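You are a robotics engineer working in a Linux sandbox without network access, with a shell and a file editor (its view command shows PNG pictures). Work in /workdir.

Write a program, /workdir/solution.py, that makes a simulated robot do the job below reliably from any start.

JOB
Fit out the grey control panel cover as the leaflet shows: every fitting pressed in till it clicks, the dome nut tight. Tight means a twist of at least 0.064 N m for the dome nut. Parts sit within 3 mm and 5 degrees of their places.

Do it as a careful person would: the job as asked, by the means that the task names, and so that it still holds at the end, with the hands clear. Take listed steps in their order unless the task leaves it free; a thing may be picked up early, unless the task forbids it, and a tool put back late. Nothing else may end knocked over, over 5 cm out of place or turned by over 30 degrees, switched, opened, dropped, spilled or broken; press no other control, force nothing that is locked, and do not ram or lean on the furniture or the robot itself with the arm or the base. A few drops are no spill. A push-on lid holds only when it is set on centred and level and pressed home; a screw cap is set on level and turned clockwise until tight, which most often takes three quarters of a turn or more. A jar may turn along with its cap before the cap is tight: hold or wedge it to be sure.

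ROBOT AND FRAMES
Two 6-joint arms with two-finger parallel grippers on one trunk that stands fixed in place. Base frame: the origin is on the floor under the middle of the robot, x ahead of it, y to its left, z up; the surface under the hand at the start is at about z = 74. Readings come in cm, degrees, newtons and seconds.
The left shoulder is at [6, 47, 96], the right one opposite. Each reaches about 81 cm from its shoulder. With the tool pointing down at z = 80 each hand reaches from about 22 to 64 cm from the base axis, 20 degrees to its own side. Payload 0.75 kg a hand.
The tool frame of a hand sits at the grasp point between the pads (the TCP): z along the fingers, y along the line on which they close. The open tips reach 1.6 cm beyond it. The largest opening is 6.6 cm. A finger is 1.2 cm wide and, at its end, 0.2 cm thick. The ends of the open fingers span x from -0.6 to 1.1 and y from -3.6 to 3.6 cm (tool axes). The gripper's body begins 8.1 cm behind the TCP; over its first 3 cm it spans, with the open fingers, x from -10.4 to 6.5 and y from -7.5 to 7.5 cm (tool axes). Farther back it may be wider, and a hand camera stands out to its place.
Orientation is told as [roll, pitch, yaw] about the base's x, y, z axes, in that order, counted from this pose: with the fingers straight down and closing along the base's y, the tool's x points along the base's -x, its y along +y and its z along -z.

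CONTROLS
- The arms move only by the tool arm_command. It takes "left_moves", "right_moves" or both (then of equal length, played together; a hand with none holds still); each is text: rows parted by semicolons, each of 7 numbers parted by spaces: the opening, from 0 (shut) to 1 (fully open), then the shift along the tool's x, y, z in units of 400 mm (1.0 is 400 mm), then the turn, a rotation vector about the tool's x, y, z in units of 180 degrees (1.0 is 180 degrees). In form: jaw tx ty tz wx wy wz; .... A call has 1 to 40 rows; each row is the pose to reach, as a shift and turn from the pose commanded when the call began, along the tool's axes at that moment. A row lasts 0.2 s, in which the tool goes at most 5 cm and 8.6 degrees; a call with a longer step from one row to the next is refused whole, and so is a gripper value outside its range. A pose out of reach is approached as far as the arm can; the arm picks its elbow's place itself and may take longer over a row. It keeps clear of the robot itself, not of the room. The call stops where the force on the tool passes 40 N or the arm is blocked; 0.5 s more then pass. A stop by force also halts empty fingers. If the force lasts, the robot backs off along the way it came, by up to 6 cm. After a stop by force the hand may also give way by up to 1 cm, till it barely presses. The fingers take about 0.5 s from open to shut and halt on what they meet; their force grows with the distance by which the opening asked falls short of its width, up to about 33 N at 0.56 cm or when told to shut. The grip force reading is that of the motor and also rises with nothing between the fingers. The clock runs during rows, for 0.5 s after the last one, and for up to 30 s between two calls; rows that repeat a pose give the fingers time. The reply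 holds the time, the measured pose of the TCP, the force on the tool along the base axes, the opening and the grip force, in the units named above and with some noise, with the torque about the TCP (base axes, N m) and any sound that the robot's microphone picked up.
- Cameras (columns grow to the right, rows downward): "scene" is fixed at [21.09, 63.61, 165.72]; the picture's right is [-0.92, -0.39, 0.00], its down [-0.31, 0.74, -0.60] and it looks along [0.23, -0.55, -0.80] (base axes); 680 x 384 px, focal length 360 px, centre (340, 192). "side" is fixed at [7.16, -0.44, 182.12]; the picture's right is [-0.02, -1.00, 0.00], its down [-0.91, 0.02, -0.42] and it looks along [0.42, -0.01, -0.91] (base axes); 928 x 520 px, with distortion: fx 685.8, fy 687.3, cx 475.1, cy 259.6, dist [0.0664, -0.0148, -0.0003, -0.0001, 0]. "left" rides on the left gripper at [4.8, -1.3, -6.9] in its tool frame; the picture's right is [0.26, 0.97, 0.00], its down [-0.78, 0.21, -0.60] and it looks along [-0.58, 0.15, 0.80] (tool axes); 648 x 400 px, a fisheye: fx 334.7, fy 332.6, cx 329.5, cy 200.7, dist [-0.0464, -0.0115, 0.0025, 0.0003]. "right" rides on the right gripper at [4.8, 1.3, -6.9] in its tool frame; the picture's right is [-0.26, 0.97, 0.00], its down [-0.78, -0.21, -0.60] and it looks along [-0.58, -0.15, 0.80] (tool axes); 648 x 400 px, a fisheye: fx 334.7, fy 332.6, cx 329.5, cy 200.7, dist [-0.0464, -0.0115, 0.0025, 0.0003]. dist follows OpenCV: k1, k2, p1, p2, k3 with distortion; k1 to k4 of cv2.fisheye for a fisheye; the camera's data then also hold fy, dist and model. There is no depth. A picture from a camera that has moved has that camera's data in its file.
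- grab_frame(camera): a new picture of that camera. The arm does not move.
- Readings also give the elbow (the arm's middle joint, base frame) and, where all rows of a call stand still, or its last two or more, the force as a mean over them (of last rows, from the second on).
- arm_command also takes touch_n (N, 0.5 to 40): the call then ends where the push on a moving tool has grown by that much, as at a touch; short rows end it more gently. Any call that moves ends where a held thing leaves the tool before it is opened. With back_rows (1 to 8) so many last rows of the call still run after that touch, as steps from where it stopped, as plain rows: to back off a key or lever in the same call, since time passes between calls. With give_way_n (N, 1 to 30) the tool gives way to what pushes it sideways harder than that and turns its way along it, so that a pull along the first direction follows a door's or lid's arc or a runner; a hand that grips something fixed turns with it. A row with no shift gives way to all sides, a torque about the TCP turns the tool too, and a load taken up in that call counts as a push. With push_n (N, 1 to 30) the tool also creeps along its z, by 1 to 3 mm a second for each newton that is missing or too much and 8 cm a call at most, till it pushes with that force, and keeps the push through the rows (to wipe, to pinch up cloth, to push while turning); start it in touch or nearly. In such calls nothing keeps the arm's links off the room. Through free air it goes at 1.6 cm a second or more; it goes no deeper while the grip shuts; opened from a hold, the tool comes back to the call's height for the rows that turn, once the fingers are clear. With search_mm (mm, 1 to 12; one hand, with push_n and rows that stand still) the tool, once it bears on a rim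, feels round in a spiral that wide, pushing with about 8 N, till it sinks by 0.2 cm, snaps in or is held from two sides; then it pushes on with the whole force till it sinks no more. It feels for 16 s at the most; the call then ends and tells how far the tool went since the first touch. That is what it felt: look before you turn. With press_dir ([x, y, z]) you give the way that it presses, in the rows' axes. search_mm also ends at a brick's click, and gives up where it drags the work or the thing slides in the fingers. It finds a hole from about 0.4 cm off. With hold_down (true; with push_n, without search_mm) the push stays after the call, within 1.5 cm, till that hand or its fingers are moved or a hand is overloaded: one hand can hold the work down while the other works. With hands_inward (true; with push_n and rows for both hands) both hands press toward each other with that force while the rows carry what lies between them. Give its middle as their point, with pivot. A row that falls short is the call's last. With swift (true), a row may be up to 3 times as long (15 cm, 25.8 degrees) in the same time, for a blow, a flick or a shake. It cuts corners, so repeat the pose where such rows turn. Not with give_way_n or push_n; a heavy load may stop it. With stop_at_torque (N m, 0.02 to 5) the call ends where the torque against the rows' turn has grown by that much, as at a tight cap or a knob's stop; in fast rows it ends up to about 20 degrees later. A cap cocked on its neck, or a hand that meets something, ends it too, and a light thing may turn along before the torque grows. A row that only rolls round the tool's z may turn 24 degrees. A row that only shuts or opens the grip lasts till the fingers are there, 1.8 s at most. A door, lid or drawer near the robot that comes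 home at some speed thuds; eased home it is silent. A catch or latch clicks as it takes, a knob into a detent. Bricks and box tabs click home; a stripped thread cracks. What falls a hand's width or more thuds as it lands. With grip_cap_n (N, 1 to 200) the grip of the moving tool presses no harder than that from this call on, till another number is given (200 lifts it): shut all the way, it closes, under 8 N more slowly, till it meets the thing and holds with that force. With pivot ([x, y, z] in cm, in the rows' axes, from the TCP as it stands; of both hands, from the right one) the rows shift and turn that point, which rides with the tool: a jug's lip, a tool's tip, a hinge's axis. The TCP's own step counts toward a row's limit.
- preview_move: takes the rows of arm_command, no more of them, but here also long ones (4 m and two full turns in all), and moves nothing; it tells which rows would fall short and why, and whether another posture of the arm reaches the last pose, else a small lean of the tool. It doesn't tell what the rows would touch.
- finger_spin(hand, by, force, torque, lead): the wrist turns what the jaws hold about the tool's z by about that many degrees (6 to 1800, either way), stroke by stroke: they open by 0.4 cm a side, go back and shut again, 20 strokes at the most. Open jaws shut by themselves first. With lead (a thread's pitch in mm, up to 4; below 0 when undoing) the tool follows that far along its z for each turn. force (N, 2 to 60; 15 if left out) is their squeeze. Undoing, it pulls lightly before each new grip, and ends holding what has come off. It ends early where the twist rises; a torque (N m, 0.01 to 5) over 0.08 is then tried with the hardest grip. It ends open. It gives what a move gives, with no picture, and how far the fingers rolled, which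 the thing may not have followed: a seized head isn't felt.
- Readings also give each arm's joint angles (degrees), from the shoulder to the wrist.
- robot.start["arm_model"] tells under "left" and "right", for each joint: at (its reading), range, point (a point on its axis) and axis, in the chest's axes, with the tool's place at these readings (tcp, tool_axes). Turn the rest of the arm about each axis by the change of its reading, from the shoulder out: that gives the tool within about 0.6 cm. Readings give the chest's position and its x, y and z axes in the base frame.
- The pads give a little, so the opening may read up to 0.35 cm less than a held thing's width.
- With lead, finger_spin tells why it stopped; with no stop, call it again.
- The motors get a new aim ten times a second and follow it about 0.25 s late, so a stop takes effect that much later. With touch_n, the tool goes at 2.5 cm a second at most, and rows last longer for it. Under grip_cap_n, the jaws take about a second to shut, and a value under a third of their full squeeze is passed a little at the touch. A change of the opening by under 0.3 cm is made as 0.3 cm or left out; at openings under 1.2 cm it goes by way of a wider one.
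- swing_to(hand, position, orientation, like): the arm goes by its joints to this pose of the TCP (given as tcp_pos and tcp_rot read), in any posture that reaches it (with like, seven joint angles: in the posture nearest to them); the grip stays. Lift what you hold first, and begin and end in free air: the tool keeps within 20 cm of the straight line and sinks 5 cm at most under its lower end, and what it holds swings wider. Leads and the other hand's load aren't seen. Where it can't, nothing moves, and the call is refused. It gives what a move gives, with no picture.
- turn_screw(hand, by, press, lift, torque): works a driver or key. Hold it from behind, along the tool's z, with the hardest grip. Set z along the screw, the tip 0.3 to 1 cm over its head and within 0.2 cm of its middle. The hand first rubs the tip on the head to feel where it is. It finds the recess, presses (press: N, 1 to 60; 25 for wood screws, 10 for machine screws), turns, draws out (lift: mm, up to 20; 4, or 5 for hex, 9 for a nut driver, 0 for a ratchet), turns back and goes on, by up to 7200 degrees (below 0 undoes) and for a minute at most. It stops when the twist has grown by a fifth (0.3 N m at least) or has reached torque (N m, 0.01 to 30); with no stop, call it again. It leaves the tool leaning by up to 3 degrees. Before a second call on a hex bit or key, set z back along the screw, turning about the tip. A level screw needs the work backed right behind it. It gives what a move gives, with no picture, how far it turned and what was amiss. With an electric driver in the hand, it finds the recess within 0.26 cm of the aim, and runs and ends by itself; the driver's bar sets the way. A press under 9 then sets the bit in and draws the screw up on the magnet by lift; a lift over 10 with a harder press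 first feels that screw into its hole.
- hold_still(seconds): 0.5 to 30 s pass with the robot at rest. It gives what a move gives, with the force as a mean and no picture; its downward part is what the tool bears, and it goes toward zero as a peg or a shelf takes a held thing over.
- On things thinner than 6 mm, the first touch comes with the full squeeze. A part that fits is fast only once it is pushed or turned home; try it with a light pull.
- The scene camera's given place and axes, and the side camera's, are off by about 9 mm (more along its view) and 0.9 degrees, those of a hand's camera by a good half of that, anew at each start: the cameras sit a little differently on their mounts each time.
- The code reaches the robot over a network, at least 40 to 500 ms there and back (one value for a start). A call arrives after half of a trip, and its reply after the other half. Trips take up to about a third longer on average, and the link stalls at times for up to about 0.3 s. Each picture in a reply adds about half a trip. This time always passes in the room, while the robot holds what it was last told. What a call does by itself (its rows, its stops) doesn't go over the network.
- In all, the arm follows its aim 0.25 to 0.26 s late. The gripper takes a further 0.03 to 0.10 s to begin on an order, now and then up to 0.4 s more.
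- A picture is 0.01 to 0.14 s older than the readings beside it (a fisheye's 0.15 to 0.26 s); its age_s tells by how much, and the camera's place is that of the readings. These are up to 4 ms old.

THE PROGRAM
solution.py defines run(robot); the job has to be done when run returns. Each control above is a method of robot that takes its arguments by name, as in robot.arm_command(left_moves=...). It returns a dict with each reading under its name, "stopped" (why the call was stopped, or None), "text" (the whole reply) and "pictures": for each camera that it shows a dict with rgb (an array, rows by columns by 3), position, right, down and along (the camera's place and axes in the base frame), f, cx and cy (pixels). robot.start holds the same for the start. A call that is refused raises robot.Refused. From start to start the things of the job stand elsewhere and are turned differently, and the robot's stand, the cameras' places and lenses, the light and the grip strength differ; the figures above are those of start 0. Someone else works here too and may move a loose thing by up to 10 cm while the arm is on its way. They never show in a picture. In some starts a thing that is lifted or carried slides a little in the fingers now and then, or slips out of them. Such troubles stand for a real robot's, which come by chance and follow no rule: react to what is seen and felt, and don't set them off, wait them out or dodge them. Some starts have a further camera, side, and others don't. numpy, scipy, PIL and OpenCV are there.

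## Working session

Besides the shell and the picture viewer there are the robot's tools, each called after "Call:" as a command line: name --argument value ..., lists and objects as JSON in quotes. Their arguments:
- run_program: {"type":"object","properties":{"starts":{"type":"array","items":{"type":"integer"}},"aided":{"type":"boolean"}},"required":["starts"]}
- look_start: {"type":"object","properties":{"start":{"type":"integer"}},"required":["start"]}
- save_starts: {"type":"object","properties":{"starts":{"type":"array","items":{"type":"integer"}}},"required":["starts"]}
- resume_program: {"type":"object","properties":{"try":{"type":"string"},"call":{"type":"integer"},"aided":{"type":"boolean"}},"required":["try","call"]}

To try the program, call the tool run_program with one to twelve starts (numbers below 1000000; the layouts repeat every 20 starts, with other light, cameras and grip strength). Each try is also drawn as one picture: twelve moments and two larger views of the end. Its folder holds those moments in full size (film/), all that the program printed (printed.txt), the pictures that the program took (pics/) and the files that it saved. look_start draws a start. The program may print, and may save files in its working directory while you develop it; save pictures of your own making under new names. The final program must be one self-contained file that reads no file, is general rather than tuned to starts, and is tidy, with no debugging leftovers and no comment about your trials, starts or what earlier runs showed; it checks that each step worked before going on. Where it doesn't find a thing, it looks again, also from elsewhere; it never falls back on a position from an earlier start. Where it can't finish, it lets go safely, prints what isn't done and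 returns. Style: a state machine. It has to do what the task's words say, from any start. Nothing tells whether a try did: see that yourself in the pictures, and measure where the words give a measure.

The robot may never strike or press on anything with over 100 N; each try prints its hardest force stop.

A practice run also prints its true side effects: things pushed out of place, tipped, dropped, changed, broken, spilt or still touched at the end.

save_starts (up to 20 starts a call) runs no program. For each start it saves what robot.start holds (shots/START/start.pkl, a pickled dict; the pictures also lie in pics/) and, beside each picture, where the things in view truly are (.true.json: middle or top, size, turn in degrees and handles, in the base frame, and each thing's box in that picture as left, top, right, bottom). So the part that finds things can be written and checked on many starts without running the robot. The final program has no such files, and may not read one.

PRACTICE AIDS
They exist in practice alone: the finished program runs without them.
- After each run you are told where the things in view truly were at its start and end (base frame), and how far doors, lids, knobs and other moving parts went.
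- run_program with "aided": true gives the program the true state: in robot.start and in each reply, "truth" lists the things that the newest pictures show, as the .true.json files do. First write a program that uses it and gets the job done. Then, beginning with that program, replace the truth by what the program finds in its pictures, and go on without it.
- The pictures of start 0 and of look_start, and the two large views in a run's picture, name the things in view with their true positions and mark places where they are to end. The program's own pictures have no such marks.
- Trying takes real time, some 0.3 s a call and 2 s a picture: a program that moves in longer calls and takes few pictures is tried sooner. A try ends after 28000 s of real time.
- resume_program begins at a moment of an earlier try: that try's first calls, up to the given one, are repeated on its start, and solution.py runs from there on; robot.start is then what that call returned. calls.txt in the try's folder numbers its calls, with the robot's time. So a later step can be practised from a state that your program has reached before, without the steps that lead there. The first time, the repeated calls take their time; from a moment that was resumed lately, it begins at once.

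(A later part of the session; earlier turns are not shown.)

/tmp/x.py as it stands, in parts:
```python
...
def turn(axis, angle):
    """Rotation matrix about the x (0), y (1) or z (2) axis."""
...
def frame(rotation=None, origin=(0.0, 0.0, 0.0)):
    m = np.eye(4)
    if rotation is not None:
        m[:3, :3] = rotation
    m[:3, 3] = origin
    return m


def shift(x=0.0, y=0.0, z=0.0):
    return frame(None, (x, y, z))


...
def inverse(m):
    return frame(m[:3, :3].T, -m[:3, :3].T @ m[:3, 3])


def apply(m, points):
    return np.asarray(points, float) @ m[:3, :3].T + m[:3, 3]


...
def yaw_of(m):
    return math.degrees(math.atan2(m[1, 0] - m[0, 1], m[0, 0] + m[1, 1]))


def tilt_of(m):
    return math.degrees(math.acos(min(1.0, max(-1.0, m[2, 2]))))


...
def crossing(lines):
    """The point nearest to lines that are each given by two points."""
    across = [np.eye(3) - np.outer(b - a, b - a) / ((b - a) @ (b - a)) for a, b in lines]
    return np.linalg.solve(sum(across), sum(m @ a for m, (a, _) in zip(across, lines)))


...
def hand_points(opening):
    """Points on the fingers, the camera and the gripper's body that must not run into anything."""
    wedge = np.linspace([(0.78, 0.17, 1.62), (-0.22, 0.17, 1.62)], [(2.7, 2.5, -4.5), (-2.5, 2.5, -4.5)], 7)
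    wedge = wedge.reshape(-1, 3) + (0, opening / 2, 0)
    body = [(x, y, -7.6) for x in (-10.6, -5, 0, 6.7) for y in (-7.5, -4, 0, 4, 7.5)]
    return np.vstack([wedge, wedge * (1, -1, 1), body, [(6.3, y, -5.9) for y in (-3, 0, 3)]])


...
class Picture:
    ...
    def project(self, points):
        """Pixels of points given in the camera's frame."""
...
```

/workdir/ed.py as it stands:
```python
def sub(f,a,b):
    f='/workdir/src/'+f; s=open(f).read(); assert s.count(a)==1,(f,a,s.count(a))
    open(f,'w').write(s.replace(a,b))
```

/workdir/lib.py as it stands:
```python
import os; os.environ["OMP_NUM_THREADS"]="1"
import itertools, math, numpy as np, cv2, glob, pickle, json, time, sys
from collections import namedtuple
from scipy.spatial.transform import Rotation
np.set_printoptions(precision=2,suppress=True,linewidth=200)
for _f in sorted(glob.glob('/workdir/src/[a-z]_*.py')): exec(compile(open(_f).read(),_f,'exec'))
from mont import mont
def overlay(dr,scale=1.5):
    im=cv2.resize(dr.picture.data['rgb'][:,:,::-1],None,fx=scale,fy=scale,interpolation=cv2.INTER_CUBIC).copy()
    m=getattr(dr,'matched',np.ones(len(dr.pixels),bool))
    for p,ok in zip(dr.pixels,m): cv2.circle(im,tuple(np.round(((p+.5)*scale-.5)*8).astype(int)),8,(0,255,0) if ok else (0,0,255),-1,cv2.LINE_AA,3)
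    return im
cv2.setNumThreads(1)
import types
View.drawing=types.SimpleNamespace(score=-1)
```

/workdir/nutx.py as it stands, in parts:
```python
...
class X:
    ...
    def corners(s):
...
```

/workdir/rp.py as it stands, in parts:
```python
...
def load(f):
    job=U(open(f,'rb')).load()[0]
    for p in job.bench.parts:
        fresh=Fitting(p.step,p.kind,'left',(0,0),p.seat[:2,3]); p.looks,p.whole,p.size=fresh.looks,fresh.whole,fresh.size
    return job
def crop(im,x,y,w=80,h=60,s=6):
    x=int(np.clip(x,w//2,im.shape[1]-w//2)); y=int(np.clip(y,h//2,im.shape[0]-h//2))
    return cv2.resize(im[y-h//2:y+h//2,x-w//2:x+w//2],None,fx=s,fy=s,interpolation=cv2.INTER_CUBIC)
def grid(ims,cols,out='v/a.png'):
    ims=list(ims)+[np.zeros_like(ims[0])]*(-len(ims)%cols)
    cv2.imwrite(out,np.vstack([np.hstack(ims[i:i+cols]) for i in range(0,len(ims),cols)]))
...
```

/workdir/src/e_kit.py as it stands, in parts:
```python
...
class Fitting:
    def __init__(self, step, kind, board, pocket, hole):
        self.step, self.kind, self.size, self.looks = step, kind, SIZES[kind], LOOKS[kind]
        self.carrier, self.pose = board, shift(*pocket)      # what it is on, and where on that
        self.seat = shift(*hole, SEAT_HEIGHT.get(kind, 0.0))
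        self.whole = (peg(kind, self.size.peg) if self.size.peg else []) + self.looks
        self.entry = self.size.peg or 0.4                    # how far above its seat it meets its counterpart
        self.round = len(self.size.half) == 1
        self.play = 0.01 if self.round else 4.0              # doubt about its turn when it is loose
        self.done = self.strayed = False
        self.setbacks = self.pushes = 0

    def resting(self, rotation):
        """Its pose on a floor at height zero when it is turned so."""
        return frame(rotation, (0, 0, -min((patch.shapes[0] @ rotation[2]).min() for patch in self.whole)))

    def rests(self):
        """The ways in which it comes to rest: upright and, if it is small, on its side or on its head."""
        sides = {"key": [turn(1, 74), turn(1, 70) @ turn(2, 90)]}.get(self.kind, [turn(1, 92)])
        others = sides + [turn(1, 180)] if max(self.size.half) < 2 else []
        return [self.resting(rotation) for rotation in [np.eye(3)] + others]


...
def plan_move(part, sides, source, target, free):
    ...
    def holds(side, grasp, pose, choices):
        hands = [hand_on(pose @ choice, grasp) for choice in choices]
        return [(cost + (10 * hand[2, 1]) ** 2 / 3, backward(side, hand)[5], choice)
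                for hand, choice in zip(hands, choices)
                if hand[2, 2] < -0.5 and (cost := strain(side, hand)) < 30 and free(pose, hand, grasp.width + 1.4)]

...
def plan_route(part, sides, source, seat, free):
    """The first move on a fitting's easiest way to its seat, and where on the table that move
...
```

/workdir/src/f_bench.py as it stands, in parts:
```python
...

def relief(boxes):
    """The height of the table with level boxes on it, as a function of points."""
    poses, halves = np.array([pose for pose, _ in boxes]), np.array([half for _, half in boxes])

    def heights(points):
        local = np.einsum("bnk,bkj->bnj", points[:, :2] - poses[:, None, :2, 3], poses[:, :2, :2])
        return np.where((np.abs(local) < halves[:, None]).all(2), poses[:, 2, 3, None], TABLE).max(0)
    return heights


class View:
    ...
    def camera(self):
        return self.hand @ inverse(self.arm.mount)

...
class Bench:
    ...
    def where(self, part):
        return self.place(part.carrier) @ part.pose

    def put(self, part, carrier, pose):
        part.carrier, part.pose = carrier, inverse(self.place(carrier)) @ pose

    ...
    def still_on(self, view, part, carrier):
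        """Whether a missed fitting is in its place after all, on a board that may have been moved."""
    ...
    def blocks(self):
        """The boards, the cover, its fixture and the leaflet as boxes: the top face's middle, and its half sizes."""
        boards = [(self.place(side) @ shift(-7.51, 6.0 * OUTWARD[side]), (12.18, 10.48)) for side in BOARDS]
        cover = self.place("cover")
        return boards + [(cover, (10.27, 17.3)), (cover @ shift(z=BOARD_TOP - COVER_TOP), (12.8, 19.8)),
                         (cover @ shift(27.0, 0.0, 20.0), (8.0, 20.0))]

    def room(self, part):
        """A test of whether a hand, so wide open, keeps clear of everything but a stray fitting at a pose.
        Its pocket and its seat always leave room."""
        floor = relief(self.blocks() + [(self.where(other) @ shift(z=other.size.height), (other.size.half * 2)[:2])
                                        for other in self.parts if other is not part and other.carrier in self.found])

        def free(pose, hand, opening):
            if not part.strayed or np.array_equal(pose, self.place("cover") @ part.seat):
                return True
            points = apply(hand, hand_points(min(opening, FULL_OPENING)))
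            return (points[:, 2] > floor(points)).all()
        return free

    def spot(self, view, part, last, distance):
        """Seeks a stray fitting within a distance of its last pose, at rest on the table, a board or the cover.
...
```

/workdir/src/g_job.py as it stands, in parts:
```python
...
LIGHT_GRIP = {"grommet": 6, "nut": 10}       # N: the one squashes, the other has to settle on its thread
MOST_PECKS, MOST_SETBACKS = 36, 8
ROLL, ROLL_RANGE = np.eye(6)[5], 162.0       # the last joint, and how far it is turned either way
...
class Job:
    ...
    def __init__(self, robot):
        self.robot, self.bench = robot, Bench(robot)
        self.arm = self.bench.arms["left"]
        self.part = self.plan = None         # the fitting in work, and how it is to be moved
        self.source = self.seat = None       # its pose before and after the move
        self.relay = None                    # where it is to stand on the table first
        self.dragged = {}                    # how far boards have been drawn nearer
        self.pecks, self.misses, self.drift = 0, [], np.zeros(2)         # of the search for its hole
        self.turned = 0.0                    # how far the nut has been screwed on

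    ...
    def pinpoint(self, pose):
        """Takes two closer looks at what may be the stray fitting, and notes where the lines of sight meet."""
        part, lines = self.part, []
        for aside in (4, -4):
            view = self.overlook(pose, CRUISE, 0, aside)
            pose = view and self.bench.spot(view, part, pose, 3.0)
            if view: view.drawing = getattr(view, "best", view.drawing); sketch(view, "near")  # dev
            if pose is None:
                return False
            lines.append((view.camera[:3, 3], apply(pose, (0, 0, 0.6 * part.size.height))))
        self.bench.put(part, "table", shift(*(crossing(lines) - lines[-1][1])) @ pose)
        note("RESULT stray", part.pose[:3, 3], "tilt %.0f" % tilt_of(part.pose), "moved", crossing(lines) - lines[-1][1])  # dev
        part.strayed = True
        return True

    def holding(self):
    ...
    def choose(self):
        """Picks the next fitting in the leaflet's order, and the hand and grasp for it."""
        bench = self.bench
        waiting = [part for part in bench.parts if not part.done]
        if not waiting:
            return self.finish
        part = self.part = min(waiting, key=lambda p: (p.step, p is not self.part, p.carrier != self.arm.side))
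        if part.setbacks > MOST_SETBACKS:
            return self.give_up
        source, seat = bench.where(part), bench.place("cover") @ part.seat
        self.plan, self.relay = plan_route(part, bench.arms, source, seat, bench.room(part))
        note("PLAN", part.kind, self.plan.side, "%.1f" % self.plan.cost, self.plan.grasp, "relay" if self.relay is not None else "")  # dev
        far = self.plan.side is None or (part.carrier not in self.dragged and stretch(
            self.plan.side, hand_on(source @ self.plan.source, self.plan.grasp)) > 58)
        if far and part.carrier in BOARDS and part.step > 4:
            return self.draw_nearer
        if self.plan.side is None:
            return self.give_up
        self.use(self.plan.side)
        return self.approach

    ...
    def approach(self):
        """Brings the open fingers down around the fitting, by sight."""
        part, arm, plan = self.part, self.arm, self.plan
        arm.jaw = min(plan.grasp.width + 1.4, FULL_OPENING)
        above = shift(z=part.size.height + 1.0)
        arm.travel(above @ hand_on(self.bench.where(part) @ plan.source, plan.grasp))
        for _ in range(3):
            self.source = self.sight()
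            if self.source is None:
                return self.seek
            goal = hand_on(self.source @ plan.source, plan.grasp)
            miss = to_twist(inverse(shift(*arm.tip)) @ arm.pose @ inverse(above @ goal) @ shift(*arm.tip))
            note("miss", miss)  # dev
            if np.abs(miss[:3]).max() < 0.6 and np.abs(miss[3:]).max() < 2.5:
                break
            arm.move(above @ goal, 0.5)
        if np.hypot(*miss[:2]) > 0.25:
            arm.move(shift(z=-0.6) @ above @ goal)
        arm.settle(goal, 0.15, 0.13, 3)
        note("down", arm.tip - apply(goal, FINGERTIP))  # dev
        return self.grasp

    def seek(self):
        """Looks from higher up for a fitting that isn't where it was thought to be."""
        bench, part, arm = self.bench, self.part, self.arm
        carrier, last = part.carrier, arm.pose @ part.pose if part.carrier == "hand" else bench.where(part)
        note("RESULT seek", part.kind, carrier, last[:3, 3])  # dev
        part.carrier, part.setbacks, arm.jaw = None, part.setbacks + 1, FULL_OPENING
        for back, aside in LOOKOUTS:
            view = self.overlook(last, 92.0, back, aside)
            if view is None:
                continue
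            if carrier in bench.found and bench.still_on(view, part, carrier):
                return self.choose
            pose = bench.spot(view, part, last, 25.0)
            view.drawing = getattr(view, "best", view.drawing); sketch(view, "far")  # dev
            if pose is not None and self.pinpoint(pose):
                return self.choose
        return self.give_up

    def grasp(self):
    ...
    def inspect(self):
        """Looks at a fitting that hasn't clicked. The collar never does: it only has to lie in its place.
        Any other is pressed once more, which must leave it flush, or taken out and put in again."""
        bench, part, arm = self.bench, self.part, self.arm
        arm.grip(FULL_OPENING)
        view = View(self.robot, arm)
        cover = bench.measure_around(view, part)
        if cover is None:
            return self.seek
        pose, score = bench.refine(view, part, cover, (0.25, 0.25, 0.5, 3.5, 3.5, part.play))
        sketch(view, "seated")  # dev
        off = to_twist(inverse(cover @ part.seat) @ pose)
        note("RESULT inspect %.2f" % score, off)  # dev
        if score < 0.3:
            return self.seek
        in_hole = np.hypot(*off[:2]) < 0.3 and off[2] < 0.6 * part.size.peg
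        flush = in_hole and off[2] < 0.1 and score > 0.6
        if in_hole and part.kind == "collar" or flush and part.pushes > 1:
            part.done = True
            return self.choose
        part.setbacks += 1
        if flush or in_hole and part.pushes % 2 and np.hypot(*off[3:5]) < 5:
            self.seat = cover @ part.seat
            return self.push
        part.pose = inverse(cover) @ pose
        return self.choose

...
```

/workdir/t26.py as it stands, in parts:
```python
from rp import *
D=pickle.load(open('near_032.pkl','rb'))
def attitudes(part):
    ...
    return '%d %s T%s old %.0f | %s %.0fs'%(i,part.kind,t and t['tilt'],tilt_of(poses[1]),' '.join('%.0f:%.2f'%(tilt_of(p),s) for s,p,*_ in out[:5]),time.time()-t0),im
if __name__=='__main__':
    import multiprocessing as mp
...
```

```bash
cd /workdir; cat > e1.py <<'EOF'
from ed import sub
sub('e_kit.py','''        self.carrier, self.pose = board, shift(*pocket)      # what it is on, and where on that
''','''        self.home = board, shift(*pocket)
        self.carrier, self.pose = self.home                  # what it is on, and where on that
''')
sub('e_kit.py','''        self.entry = self.size.peg or 0.4 ''','''        self.corners = np.vstack([patch.shapes[0] for patch in self.whole])
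        self.core = np.array([0, 0, 0.6 * self.size.height])     # the middle of its head
        self.entry = self.size.peg or 0.4 ''')
sub('e_kit.py','''        return frame(rotation, (0, 0, -min((patch.shapes[0] @ rotation[2]).min() for patch in self.whole)))
''','''        return frame(rotation, (0, 0, -(self.corners @ rotation[2]).min()))
''')
sub('e_kit.py','''        others = sides + [turn(1, 180)] if max(self.size.half) < 2 else []
        return [self.resting(rotation) for rotation in [np.eye(3)] + others]
''','''        others = sides + [turn(1, 180)] if self.small else []
        return [self.resting(rotation) for rotation in [np.eye(3)] + others]

    def attitudes(self, yaw):
        """Rotations that cover the ways in which it may have landed. A large one stays near level and near a yaw."""
        spins = {"key": range(0, 180, 30), "gland": range(0, 90, 30)}.get(self.kind, [yaw])
        for tilt in range(0, 181, 30) if self.small else (0, 15, 30):
            count = max(6, round(12 * math.sin(math.radians(tilt)))) if tilt % 180 else 1
            for way, spin in itertools.product(np.arange(count) * 360 / count, spins):
                yield turn(2, way) @ turn(1, tilt) @ turn(2, spin - way)
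''')
sub('e_kit.py','''        self.round = len(self.size.half) == 1
''','''        self.round, self.small = len(self.size.half) == 1, max(self.size.half) < 2
''')
sub('f_bench.py','''def relief(boxes):
    """The height of the table with level boxes on it, as a function of points."""
    poses, halves = np.array([pose for pose, _ in boxes]), np.array([half for _, half in boxes])
''','''def relief(boxes, margin=0.0):
    """The height of the table with level boxes on it, each widened by a margin, as a function of points."""
    poses, halves = np.array([pose for pose, _ in boxes]), np.array([half for _, half in boxes]) + margin
''')
sub('f_bench.py','''    def room(self, part):
        """A test of whether a hand, so wide open, keeps clear of everything but a stray fitting at a pose.
        Its pocket and its seat always leave room."""
''','''    def room(self, part, gap):
        """A test of whether a hand, opened by a gap beyond a width, keeps clear of everything but a stray
        fitting at a pose. Its pocket always leaves room, and its seat has only the leaflet in the way."""
''')
sub('f_bench.py','''        def free(pose, hand, opening):
            if not part.strayed or np.array_equal(pose, self.place("cover") @ part.seat):
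                return True
            points = apply(hand, hand_points(min(opening, FULL_OPENING)))
            return (points[:, 2] > floor(points)).all()
        return free
''','''        leaflet, seat = relief(self.blocks()[-1:]), self.place("cover") @ part.seat

        def free(pose, hand, width):
            if not part.strayed:
                return True
            points = apply(hand, hand_points(min(width + gap, FULL_OPENING)))
            return (points[:, 2] > (leaflet if np.array_equal(pose, seat) else floor)(points)).all()
        return free

    def hovering(self, part, pose):
        """How far a stray fitting at a pose is above resting on anything; negative where it is sunk in."""
        points, play = apply(pose, part.corners), np.where(part.corners[:, 2:] < -0.05, 0.4, 0.0)
        borne = np.ones(len(points), bool)
        for other in self.parts:
            for carrier, place in (other.home, ("cover", other.seat)):
                if other.carrier != carrier and other.kind in HOLES:             # an empty pocket or hole
                    local = apply(inverse(self.place(carrier) @ place), points)[:, :2]
                    borne &= (np.abs(local) > HOLES[other.kind][:, :2].max(0) + play).any(1)
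        gaps = [(points[:, 2] - relief(self.blocks(), margin)(points))[borne] for margin in (0.5, -0.5)]
        return np.clip(0.0, gaps[0].min(), gaps[1].min()) if borne.any() else 0.0

    def attitude(self, views, part, core, yaw):
        """The pose of a stray fitting with its head at a point that best matches two views, and how well (up to 1)."""
        def match(view, pose, spread, reaches=(6, 4, 3, 2)):
            to_camera = inverse(view.camera)
            motion, _, drawing = fit(view.picture, [(part.whole, to_camera @ pose)], [0],
                                     to_camera @ shift(*apply(pose, part.core)), spread, view.masks,
                                     reaches=reaches, coarse=True, alone=True)
            view.drawing = drawing  # dev
            pose = view.camera @ motion @ to_camera @ pose
            return drawing.score - 0.25 * np.clip(abs(self.hovering(part, pose)) - 0.3, 0, 1.2), pose

        rough = [match(views[0], frame(rotation, core - rotation @ part.core), (0.2, 0.2, 0.05, 8, 8, 8), (4, 2))
                 for rotation in part.attitudes(yaw)]
        fine = []
        for _, pose in sorted(rough, key=lambda result: -result[0])[:8]:
            score, pose = match(views[1], pose, (0.15, 0.15, 0.1, 4, 4, 4))
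            fine.append(((score + match(views[0], pose, (0.1, 0.1, 0.05, 0.1, 0.1, 0.1))[0]) / 2, pose))
        note("attitudes", " ".join("%.0f:%.2f(%.1f)" % (tilt_of(p), s, self.hovering(part, p)) for s, p in sorted(fine, key=lambda r: -r[0])[:4]))  # dev
        score, pose = max(fine, key=lambda result: result[0] - tilt_of(result[1]) / 9000)
        match(views[1], pose, (0.01,) * 6)  # dev
        return shift(z=-np.clip(self.hovering(part, pose), -1.5, 0.3)) @ pose, score
''')
sub('e_kit.py','free(pose, hand, grasp.width + 1.4)','free(pose, hand, grasp.width)')
sub('g_job.py','''        """Takes two closer looks at what may be the stray fitting, and notes where the lines of sight meet."""
        part, lines = self.part, []
''','''        """Takes two closer looks at what may be the stray fitting, and notes how it lies where they meet."""
        bench, part, views, lines = self.bench, self.part, [], []
''')
sub('g_job.py','''            pose = view and self.bench.spot(view, part, pose, 3.0)
''','''            pose = view and bench.spot(view, part, pose, 3.0)
''')
sub('g_job.py','''            lines.append((view.camera[:3, 3], apply(pose, (0, 0, 0.6 * part.size.height))))
        self.bench.put(part, "table", shift(*(crossing(lines) - lines[-1][1])) @ pose)
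        note("RESULT stray", part.pose[:3, 3], "tilt %.0f" % tilt_of(part.pose), "moved", crossing(lines) - lines[-1][1])  # dev
        part.strayed = True
        return True
''','''            views.append(view)
            lines.append((view.camera[:3, 3], apply(pose, part.core)))
        pose, score = bench.attitude(views, part, crossing(lines), yaw_of(pose))
        sketch(view, "attitude")  # dev
        note("RESULT stray", pose[:3, 3], "tilt %.0f score %.2f" % (tilt_of(pose), score), "moved", crossing(lines) - lines[-1][1])  # dev
        if score < 0.42:
            return False
        bench.put(part, "table", pose)
        board, pocket = part.home
        part.strayed = tilt_of(pose) > 6 or math.dist(pose[:3, 3], (bench.place(board) @ pocket)[:3, 3]) > 0.7
        return True
''')
sub('g_job.py','''            if carrier in bench.found and bench.still_on(view, part, carrier):''','''            if carrier in BOARDS and bench.still_on(view, part, carrier):''')
sub('g_job.py','''        self.plan, self.relay = plan_route(part, bench.arms, source, seat, bench.room(part))
''','''        for self.gap in GAPS if part.strayed else GAPS[:1]:
            self.plan, self.relay = plan_route(part, bench.arms, source, seat, bench.room(part, self.gap))
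            if self.plan.side is not None:
                break
''')
sub('g_job.py','''"relay" if self.relay is not None else "")  # dev''','''"relay" if self.relay is not None else "", self.gap)  # dev''')
sub('g_job.py','''        arm.jaw = min(plan.grasp.width + 1.4, FULL_OPENING)
''','''        arm.jaw = min(plan.grasp.width + max(self.gap, 0.7), FULL_OPENING)
''')
sub('g_job.py','''MOST_PECKS, MOST''','''GAPS = (1.4, 0.7, -0.5)                      # room for the open fingers; with the last, they nudge a fitting aside
MOST_PECKS, MOST''')
sub('g_job.py','''        self.relay = None                    # where it is to stand on the table first
''','''        self.relay = None                    # where it is to stand on the table first
        self.gap = GAPS[0]
''')
sub('g_job.py','''        if score < 0.3:
            return self.seek
        in_hole = np.hypot(*off[:2]) < 0.3 and off[2] < 0.6 * part.size.peg
        flush = in_hole and off[2] < 0.1 and score > 0.6
''','''        if score < (0.3 if part.kind == "collar" else 0.6):
            return self.seek
        in_hole = np.hypot(*off[:2]) < 0.3 and off[2] < 0.6 * part.size.peg
        flush = in_hole and off[2] < 0.1
''')
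EOF
python3 e1.py; sed -i 's/p.looks,p.whole,p.size=fresh.looks,fresh.whole,fresh.size/p.looks,p.whole,p.size,p.corners,p.core,p.small=fresh.looks,fresh.whole,fresh.size,fresh.corners,fresh.core,fresh.small\n    for p,k in zip(job.bench.parts,KIT): p.home=k[2],shift(*k[3])/' rp.py
grep -h "RESULT inspect" -B3 runs/02[2-9]*/dev.txt runs/030*/dev.txt | grep -A3 "RESULT collar" | grep inspect | awk '{print $3}' | sort | tr '\n' ' '; grep -h "RESULT" runs/02[2-9]*/dev.txt runs/030*/dev.txt | grep -A1 "RESULT collar" | grep inspect | awk '{print $3}' | sort | tr '\n' ' '
cat > t27.py <<'EOF'
from rp import *
import lib
D=pickle.load(open('near_032.pkl','rb'))
def job(i):
    run,n,j,views,poses,lines,t=D[i]; part=j.part; log=[]
    lib.note=lambda *a: log.append(' '.join(map(str,a)))
    for p,k in zip(j.bench.parts,KIT):
        f=Fitting(*k); p.home,p.corners,p.core,p.small,p.whole=f.home,f.corners,f.core,f.small,f.whole
        if p.carrier=='lost': p.carrier=None
    for v in views: v.picture.rgb=v.picture.data['rgb'].astype(np.float32)
    t0=time.time(); pose,score=j.bench.attitude(views,part,crossing(lines),yaw_of(poses[1]))
    v=views[1]; q=v.picture.project(apply(inverse(v.camera),crossing(lines))); im=crop(overlay(v.drawing,1.5),*(q*1.5),150,150,1) if part.small else cv2.resize(crop(overlay(v.drawing,1.5),*(q*1.5),300,300,1),(150,150))
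    cv2.putText(im,str(i),(2,12),0,0.45,(255,255,255))
    c=apply(pose,(0,0,(part.size.height-part.size.peg)/2))
    plan=None
    j.bench.put(part,'table',pose); part.strayed=tilt_of(pose)>6 or math.dist(pose[:3,3],(j.bench.place(part.home[0])@part.home[1])[:3,3])>0.7
    for gap in GAPS:
        plan,relay=plan_route(part,j.bench.arms,pose,j.bench.place('cover')@part.seat,j.bench.room(part,gap))
        if plan.side: break
    return '%d %s T%s %s| %.0f %s | %s | %s %.0f gap %s %.0fs'%(i,part.kind,t and t['tilt'],t and np.round(c-t['centre'],1),tilt_of(pose),np.round(pose[:3,3],1),log[0][10:42],plan.side,plan.cost,gap,time.time()-t0),im
if __name__=='__main__':
    import multiprocessing as mp
    sel=list(map(int,sys.argv[1:])) or range(len(D))
    R=[r for r in mp.Pool(2).map(job,sel,1) if r]
    for r in R: print(r[0])
    grid([r[1] for r in R],12)
EOF
time python3 t27.py | sed 's/  */ /g'
```

```text
0.69 0.71 0.78 0.79 0.80 0.80 0.81 0.81 0.81 0.81 0.83 0 rivet T92 [ 0.2 -0.3 0.1]| 87 [59. 26.3 74.9] | 87:0.83(0.4) 117:0.55(0.4) 58:0. | left 15 gap 1.4 4s
1 rivet T0 [ 0.3 -0.4 0.1]| 1 [34.4 31.9 77.5] | 1:0.93(-0.1) 29:0.71(0.0) 29:0.6 | left 0 gap 1.4 3s
2 rivet T180 [-0.1 -0.4 0.1]| 180 [ 41.1 -23. 77.2] | 180:0.84(0.4) 149:0.67(0.1) 1:0. | right 17 gap 1.4 12s
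3 rivet T180 [ 0. -0.5 0. ]| 180 [ 60. -10.5 80.2] | 180:0.91(-0.1) 120:0.70(-0.5) 15 | None inf gap -0.5 17s
4 grommet T180 [ 0. -0.4 0.1]| 179 [ 52.9 -18.4 75. ] | 179:0.80(0.0) 153:0.73(-0.6) 154 | None inf gap -0.5 31s
5 grille T0 [ 0.2 -0.5 0.4]| 9 [51.1 34.5 77.6] | 9:0.88(0.1) 6:0.88(0.5) 4:0.88(0 | left 6 gap 1.4 3s
6 grille T0 [ 0.3 -0.5 0.1]| 0 [51.5 35.8 77.3] | 1:0.99(-0.1) 1:0.99(-0.1) 0:0.99 | left 5 gap 1.4 3s
7 green lamp T96 [ 0.3 -0.4 0.1]| 95 [40.3 34.3 77.3] | 95:0.88(0.0) 117:0.76(0.1) 89:0. | left 1 gap 1.4 3s
8 yellow lamp T0 [ 0.3 -0.5 0.1]| 0 [45.6 28.1 77.5] | 0:0.90(-0.1) 29:0.87(0.0) 30:0.8 | left 3 gap 1.4 3s
9 key T90 [ 0.1 -0.4 0. ]| 90 [ 51.9 -18.7 75.6] | 90:0.72(-0.2) 87:0.64(0.0) 142:0 | None inf gap -0.5 16s
10 key T0 [ 0.2 -0.4 -0.3]| 11 [39. 29.8 77.2] | 11:0.68(1.0) 1:0.67(1.2) 7:0.65( | left 2 gap 1.4 20s
11 gland T30 [ 0.2 -0.5 0.3]| 48 [36.7 36.1 77.2] | 48:0.57(-0.5) 33:0.53(-0.7) 30:0 | left 8 gap 1.4 12s
12 bezel T0 [ 0.3 -0.4 0.1]| 1 [50.1 41.9 77.3] | 1:0.91(-0.1) 1:0.91(-0.1) 1:0.91 | left 10 gap 1.4 4s
13 collar T0 [-0. -0.4 0. ]| 2 [ 50.2 -37.8 76.2] | 2:0.95(-0.1) 2:0.95(-0.1) 1:0.95 | right 2 gap 1.4 2s
14 stop button TNone None| 76 [ 48.4 -17.5 75.4] | 76:0.88(-0.0) 75:0.86(-0.0) 74:0 | right 12 gap -0.5 5s
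15 stop button TNone None| 73 [ 48.4 -17.6 75.4] | 73:0.84(-0.1) 75:0.84(-0.0) 78:0 | right 11 gap 0.7 4s
16 window TNone None| 15 [46. -7.9 81. ] | 15:0.98(0.1) 15:0.98(0.1) 16:0.9 | left 21 gap 1.4 5s
17 nut TNone None| 1 [42.4 33.5 76.3] | 1:0.90(-0.0) 16:0.74(-0.3) 22:0. | left 0 gap 1.4 4s
18 rivet TNone None| 149 [52.4 18.9 79.7] | 149:0.69(0.3) 30:0.68(0.2) 148:0 | None inf gap -0.5 23s
19 rivet T92 [-0.6 0.2 0. ]| 90 [44.9 26.2 74.8] | 90:0.84(-0.0) 118:0.68(-0.1) 119 | left 0 gap -0.5 3s
20 rivet T46 [-0.2 0.2 0. ]| 53 [ 39.6 -22. 76.8] | 53:0.87(-0.1) 151:0.86(0.2) 152: | right 22 gap 0.7 4s
21 rivet T92 [-0.3 0.4 0.1]| 91 [58.4 -8.8 80.1] | 91:0.94(-0.2) 149:0.75(-0.1) 151 | right 17 gap 1.4 4s
22 rivet T62 [-0.2 0.2 -0. ]| 61 [ 38.6 -28.2 76.9] | 61:0.83(0.1) 150:0.75(0.4) 177:0 | right 16 gap -0.5 4s
23 rivet T92 [-0.3 0.3 0.1]| 93 [ 47.1 -29.7 77. ] | 93:0.76(-0.2) 116:0.72(-0.2) 63: | right 5 gap -0.5 4s
24 grille T0 [0. 0.5 0.3]| 17 [ 57.3 -25.7 76.5] | 17:0.51(-2.4) 34:0.49(-2.3) 12:0 | right 26 gap 1.4 3s
25 grommet T0 [-0.2 0.3 0.1]| 0 [ 49.4 -29.4 76.2] | 0:0.95(-0.2) 179:0.81(-0.0) 148: | right 1 gap 1.4 4s
26 grille T0 [-0.9 0.2 0.2]| 3 [58.2 15.4 80.4] | 3:0.78(0.1) 6:0.78(0.0) 29:0.77( | left 4 gap 1.4 2s
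27 grommet T33 [-0.8 0.2 0.2]| 30 [42.3 46. 76.9] | 30:0.95(-0.2) 30:0.92(-0.2) 48:0 | left 2 gap 1.4 4s
28 yellow lamp T96 [-0.6 0.2 0.1]| 95 [46.1 27.1 75.1] | 95:0.73(-0.0) 88:0.61(-0.1) 118: | left 0 gap 1.4 3s
29 red lamp T0 [-0.2 0.2 0.1]| 1 [ 50.4 -23.5 76.3] | 1:0.96(-0.3) 176:0.91(0.3) 153:0 | right 5 gap 1.4 4s
30 key T0 [-0.4 0.2 0.2]| 4 [48.9 -8. 80.7] | 4:0.96(-0.2) 1:0.96(-0.1) 3:0.95 | right 7 gap 1.4 16s
31 key T35 [-0.5 0. 0.1]| 36 [39.2 33.5 77. ] | 36:0.94(-0.4) 41:0.91(-0.4) 154: | left 8 gap 1.4 17s
32 gland T31 [-0.8 0.3 0.7]| 148 [47.2 13.8 81.2] | 148:0.47(0.2) 123:0.43(0.1) 54:0 | left 13 gap 1.4 9s
33 gland T33 [-0.8 0.2 0.6]| 149 [47.1 13.8 81.1] | 171:0.49(0.2) 149:0.49(0.2) 150: | left 14 gap 1.4 10s
34 gland T34 [-0.6 0.2 0.4]| 153 [47.8 13.7 81.2] | 153:0.48(-0.2) 174:0.43(-0.0) 95 | left 14 gap 1.4 10s
35 gland T90 [-0.6 -0.1 0.4]| 90 [33.5 0.5 75.7] | 90:0.46(0.2) 118:0.42(0.6) 92:0. | None inf gap -0.5 11s
36 bezel T2 [-0.6 0.2 0. ]| 3 [57. 29.7 75.1] | 3:0.84(-0.0) 2:0.83(0.0) 2:0.83( | left 10 gap 1.4 3s
37 bezel T1 [-0.6 0.2 1. ]| 2 [61. 29.7 76.1] | 2:0.75(-0.9) 1:0.74(-1.0) 1:0.73 | left 9 gap 1.4 2s
38 collar T0 [-0.2 0.2 0.1]| 1 [ 48.4 -35.9 77.1] | 1:0.98(-0.0) 2:0.97(-0.1) 2:0.97 | right 2 gap 1.4 2s
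39 stop button TNone None| 76 [ 50.9 -10.4 80.7] | 76:0.69(-0.2) 76:0.67(-0.2) 92:0 | right 2 gap 1.4 3s
40 window TNone None| 1 [33.8 2.3 75.4] | 1:0.83(0.0) 2:0.83(-0.0) 1:0.81( | left 17 gap 1.4 2s
41 nut TNone None| 1 [39.7 40.9 76.3] | 1:0.83(0.1) 19:0.73(-0.3) 19:0.6 | left 0 gap 1.4 3s
42 rivet T0 [ 0.7 -0.6 0.1]| 1 [53.1 25.1 75.4] | 1:0.80(0.0) 179:0.73(0.0) 29:0.6 | left 4 gap 1.4 3s
43 rivet T0 [ 0.9 -0.5 0.2]| 1 [42.3 33.9 77.6] | 1:0.93(-0.1) 28:0.76(0.0) 29:0.7 | left 0 gap 1.4 3s
44 rivet T0 [-0.1 -0.5 0.2]| 1 [ 42.7 -23.1 76.3] | 1:0.92(0.1) 179:0.87(0.3) 149:0. | right 6 gap 1.4 3s
45 rivet T180 [-0.2 -0.5 0.3]| 179 [ 42.3 -18.3 75.2] | 179:0.69(0.5) 152:0.65(0.0) 1:0. | right 18 gap -0.5 30s
46 rivet T180 [-0.1 -0.6 0.2]| 179 [ 44.8 -10.9 80.4] | 179:0.85(0.4) 0:0.73(-1.0) 149:0 | None inf gap -0.5 37s
47 rivet T180 [-0. -0.5 0.2]| 180 [46. -9.7 80.3] | 180:0.93(0.2) 31:0.70(-0.3) 124: | None inf gap -0.5 29s
48 grille T18 [-0.1 -0.8 0.1]| 18 [ 59.9 -24.3 77.3] | 18:0.99(0.0) 18:0.98(0.1) 21:0.9 | right 23 gap 1.4 4s
49 grommet T0 [ 0. -0.7 -0. ]| 1 [53.4 -9.2 79.3] | 1:0.97(0.1) 119:0.85(-0.1) 26:0. | right 1 gap 1.4 4s
50 grille T0 [ 0.9 -0.9 0.2]| 2 [58.6 35.8 76.4] | 2:0.93(0.0) 10:0.85(-0.4) 9:0.84 | left 5 gap 1.4 3s
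51 grommet T28 [ 0.6 -0.9 0.1]| 27 [53.8 17.5 79.9] | 27:0.98(-0.2) 27:0.97(-0.2) 51:0 | left 3 gap 1.4 4s
52 green lamp T96 [ 0.9 -0.7 0.1]| 92 [43.7 35.4 77.4] | 92:0.74(-0.2) 111:0.65(-0.1) 150 | left 0 gap 1.4 3s
53 red lamp T96 [-0.2 -0.7 0.2]| 92 [ 56.4 -27.1 77.4] | 92:0.93(0.1) 83:0.81(0.0) 117:0. | right 4 gap 1.4 3s
54 yellow lamp T96 [ 0.8 -0.8 0. ]| 96 [57.8 28.6 75.1] | 96:0.82(0.3) 64:0.70(-0.3) 148:0 | left 2 gap 1.4 3s
55 key T0 [ 0.8 -0.7 0.1]| 1 [47.7 30.3 77.6] | 1:0.92(0.0) 3:0.90(0.0) 5:0.85(- | left 2 gap 1.4 16s
56 key T0 [-0.1 -0.6 0.1]| 1 [ 47.5 -23.9 76.4] | 1:0.96(-0.2) 160:0.69(0.0) 153:0 | right 8 gap 1.4 15s
57 collar T0 [-0.4 -0.6 0.2]| 2 [ 51.4 -36.7 76.4] | 2:0.97(-0.0) 1:0.97(0.0) 1:0.97( | right 2 gap 1.4 2s
58 gland T0 [ 0.9 -0.6 0.2]| 1 [46.9 35.4 77.5] | 1:0.79(0.0) 21:0.66(-0.2) 29:0.6 | left 1 gap 1.4 9s
59 nut TNone None| 1 [49.7 17.9 79.4] | 1:0.80(-0.0) 25:0.48(-0.4) 23:0. | left 0 gap 1.4 3s
60 stop button TNone None| 150 [ 40.6 -28.5 78.5] | 177:0.82(0.4) 150:0.81(0.0) 155: | right 11 gap 1.4 11s
61 window TNone None| 4 [ 52.7 -24. 77.9] | 4:0.70(0.1) 3:0.70(0.1) 4:0.70(0 | right 28 gap 1.4 4s
62 rivet T92 [-0.7 0. 0.1]| 92 [48.1 29.3 77.1] | 92:0.94(-0.0) 89:0.91(-0.1) 124: | left 4 gap 1.4 4s
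63 rivet T0 [-0.5 0. -0. ]| 0 [45.4 21.3 80.5] | 0:0.94(-0.1) 29:0.63(-0.0) 31:0. | left 0 gap 1.4 3s
64 rivet T0 [-0.2 0.2 -0. ]| 1 [ 56. -11.1 80.5] | 1:0.93(-0.1) 56:0.66(0.5) 29:0.5 | right 6 gap 1.4 4s
65 rivet T92 [-0.2 0.2 0. ]| 91 [ 55.6 -16.4 74.8] | 91:0.84(-0.1) 177:0.67(0.3) 59:0 | right 3 gap -0.5 4s
66 grille T0 [0. 0.3 0.2]| 5 [ 51.1 -27.4 76.4] | 5:0.93(-0.1) 5:0.89(0.0) 8:0.88( | right 16 gap 1.4 4s
67 grommet T35 [-0. 0.2 0.1]| 31 [ 43.2 -29.7 76.9] | 31:0.93(-0.2) 31:0.93(-0.2) 48:0 | right 2 gap 1.4 5s
68 grille T0 [-0.5 0.1 0.2]| 3 [63.8 29.6 77.4] | 3:0.98(-0.1) 2:0.98(-0.1) 4:0.98 | left 4 gap 1.4 4s
69 grommet T0 [-0.6 0.1 0.2]| 0 [57.1 43.9 76.3] | 0:0.96(-0.2) 179:0.81(-0.1) 146: | left 0 gap 1.4 4s
70 yellow lamp T0 [-0.1 0.2 0.3]| 27 [64.7 30.3 77.7] | 27:0.74(-0.4) 2:0.73(-0.4) 31:0. | left 4 gap 1.4 3s
71 red lamp T96 [-0.8 -0.2 0.7]| 63 [29.4 9.2 75.6] | 63:0.43(0.8) 87:0.36(1.2) 31:0.3 | right 5 gap 1.4 3s
72 key T0 [-0. 0. -0.]| 1 [ 39.7 -23.5 76.2] | 1:0.97(0.0) 2:0.97(0.0) 153:0.59 | right 8 gap 1.4 19s
73 key T118 [-1.1 -0.3 0.7]| 20 [52. 31.7 78.1] | 20:0.29(0.6) 18:0.22(0.8) 25:0.2 | left 5 gap 1.4 17s
74 key T118 [-0.7 0.2 0.1]| 114 [52.4 32.2 77.4] | 114:0.65(0.5) 116:0.56(0.6) 109: | None inf gap -0.5 21s
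75 key T135 [-0.3 -0. 0.1]| 24 [31.1 -5.7 75.7] | 24:0.68(-0.5) 31:0.55(-0.5) 82:0 | right 7 gap 1.4 17s
76 gland T18 [-0.7 0.2 0.1]| 21 [51.3 38.9 76.8] | 21:0.75(0.2) 51:0.62(-0.3) 27:0. | left 2 gap 1.4 10s
77 collar T0 [-0.1 0.2 0.1]| 0 [ 48.3 -24.2 77. ] | 0:0.97(0.0) 0:0.97(0.0) 1:0.97(0 | right 1 gap 1.4 2s
78 nut TNone None| 178 [50.9 27. 76.3] | 178:0.60(0.0) 23:0.58(-0.3) 125: | None inf gap -0.5 6s
79 stop button TNone None| 73 [ 35.8 -31.1 77.6] | 73:0.83(0.1) 75:0.83(0.1) 106:0. | right 1 gap 1.4 3s
80 window TNone None| 0 [ 48.4 -35.8 77.6] | 0:0.96(-0.0) 1:0.95(-0.0) 1:0.95 | right 21 gap 1.4 4s
real	5m14.562s
user	9m55.185s
sys	0m24.161s
```

```bash
cd /workdir; python3 - <<'EOF'
from ed import sub
sub('f_bench.py','''        gaps = [(points[:, 2] - relief(self.blocks(), margin)(points))[borne] for margin in (0.5, -0.5)]
        return np.clip(0.0, gaps[0].min(), gaps[1].min()) if borne.any() else 0.0
''','''        least, most = (points[:, 2] - relief(self.blocks(), margin)(points) for margin in (0.5, -0.5))
        return np.clip(0.0, least.min(), most[borne].min(initial=math.inf))
''')
sub('f_bench.py','-1.5, 0.3)) @ pose, score','-0.5, 0.3)) @ pose, score')
EOF
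cat > t28.py <<'EOF'
from rp import *
D=pickle.load(open('near_032.pkl','rb')); ims=[]
for i in map(int,sys.argv[1:]):
    run,n,j,views,poses,lines,t=D[i]; part=j.part; row=[]
    for v,p in zip(views,poses):
        v.picture.rgb=v.picture.data['rgb'].astype(np.float32)
        tc=inverse(v.camera); _,_,d=fit(v.picture,[(part.whole,tc@p)],[0],tc@p,(.01,)*6,v.masks,reaches=(),alone=True)
        q=v.picture.project(apply(tc,p[:3,3])); row.append(crop(overlay(d,1.5),*(q*1.5),220,220,1))
    im=np.vstack(row); cv2.putText(im,str(i),(2,12),0,0.45,(255,255,255)); ims.append(im)
grid(ims,7)
EOF
python3 t28.py 24 32 71 73 75 60 70
```

```text
(no output)
```

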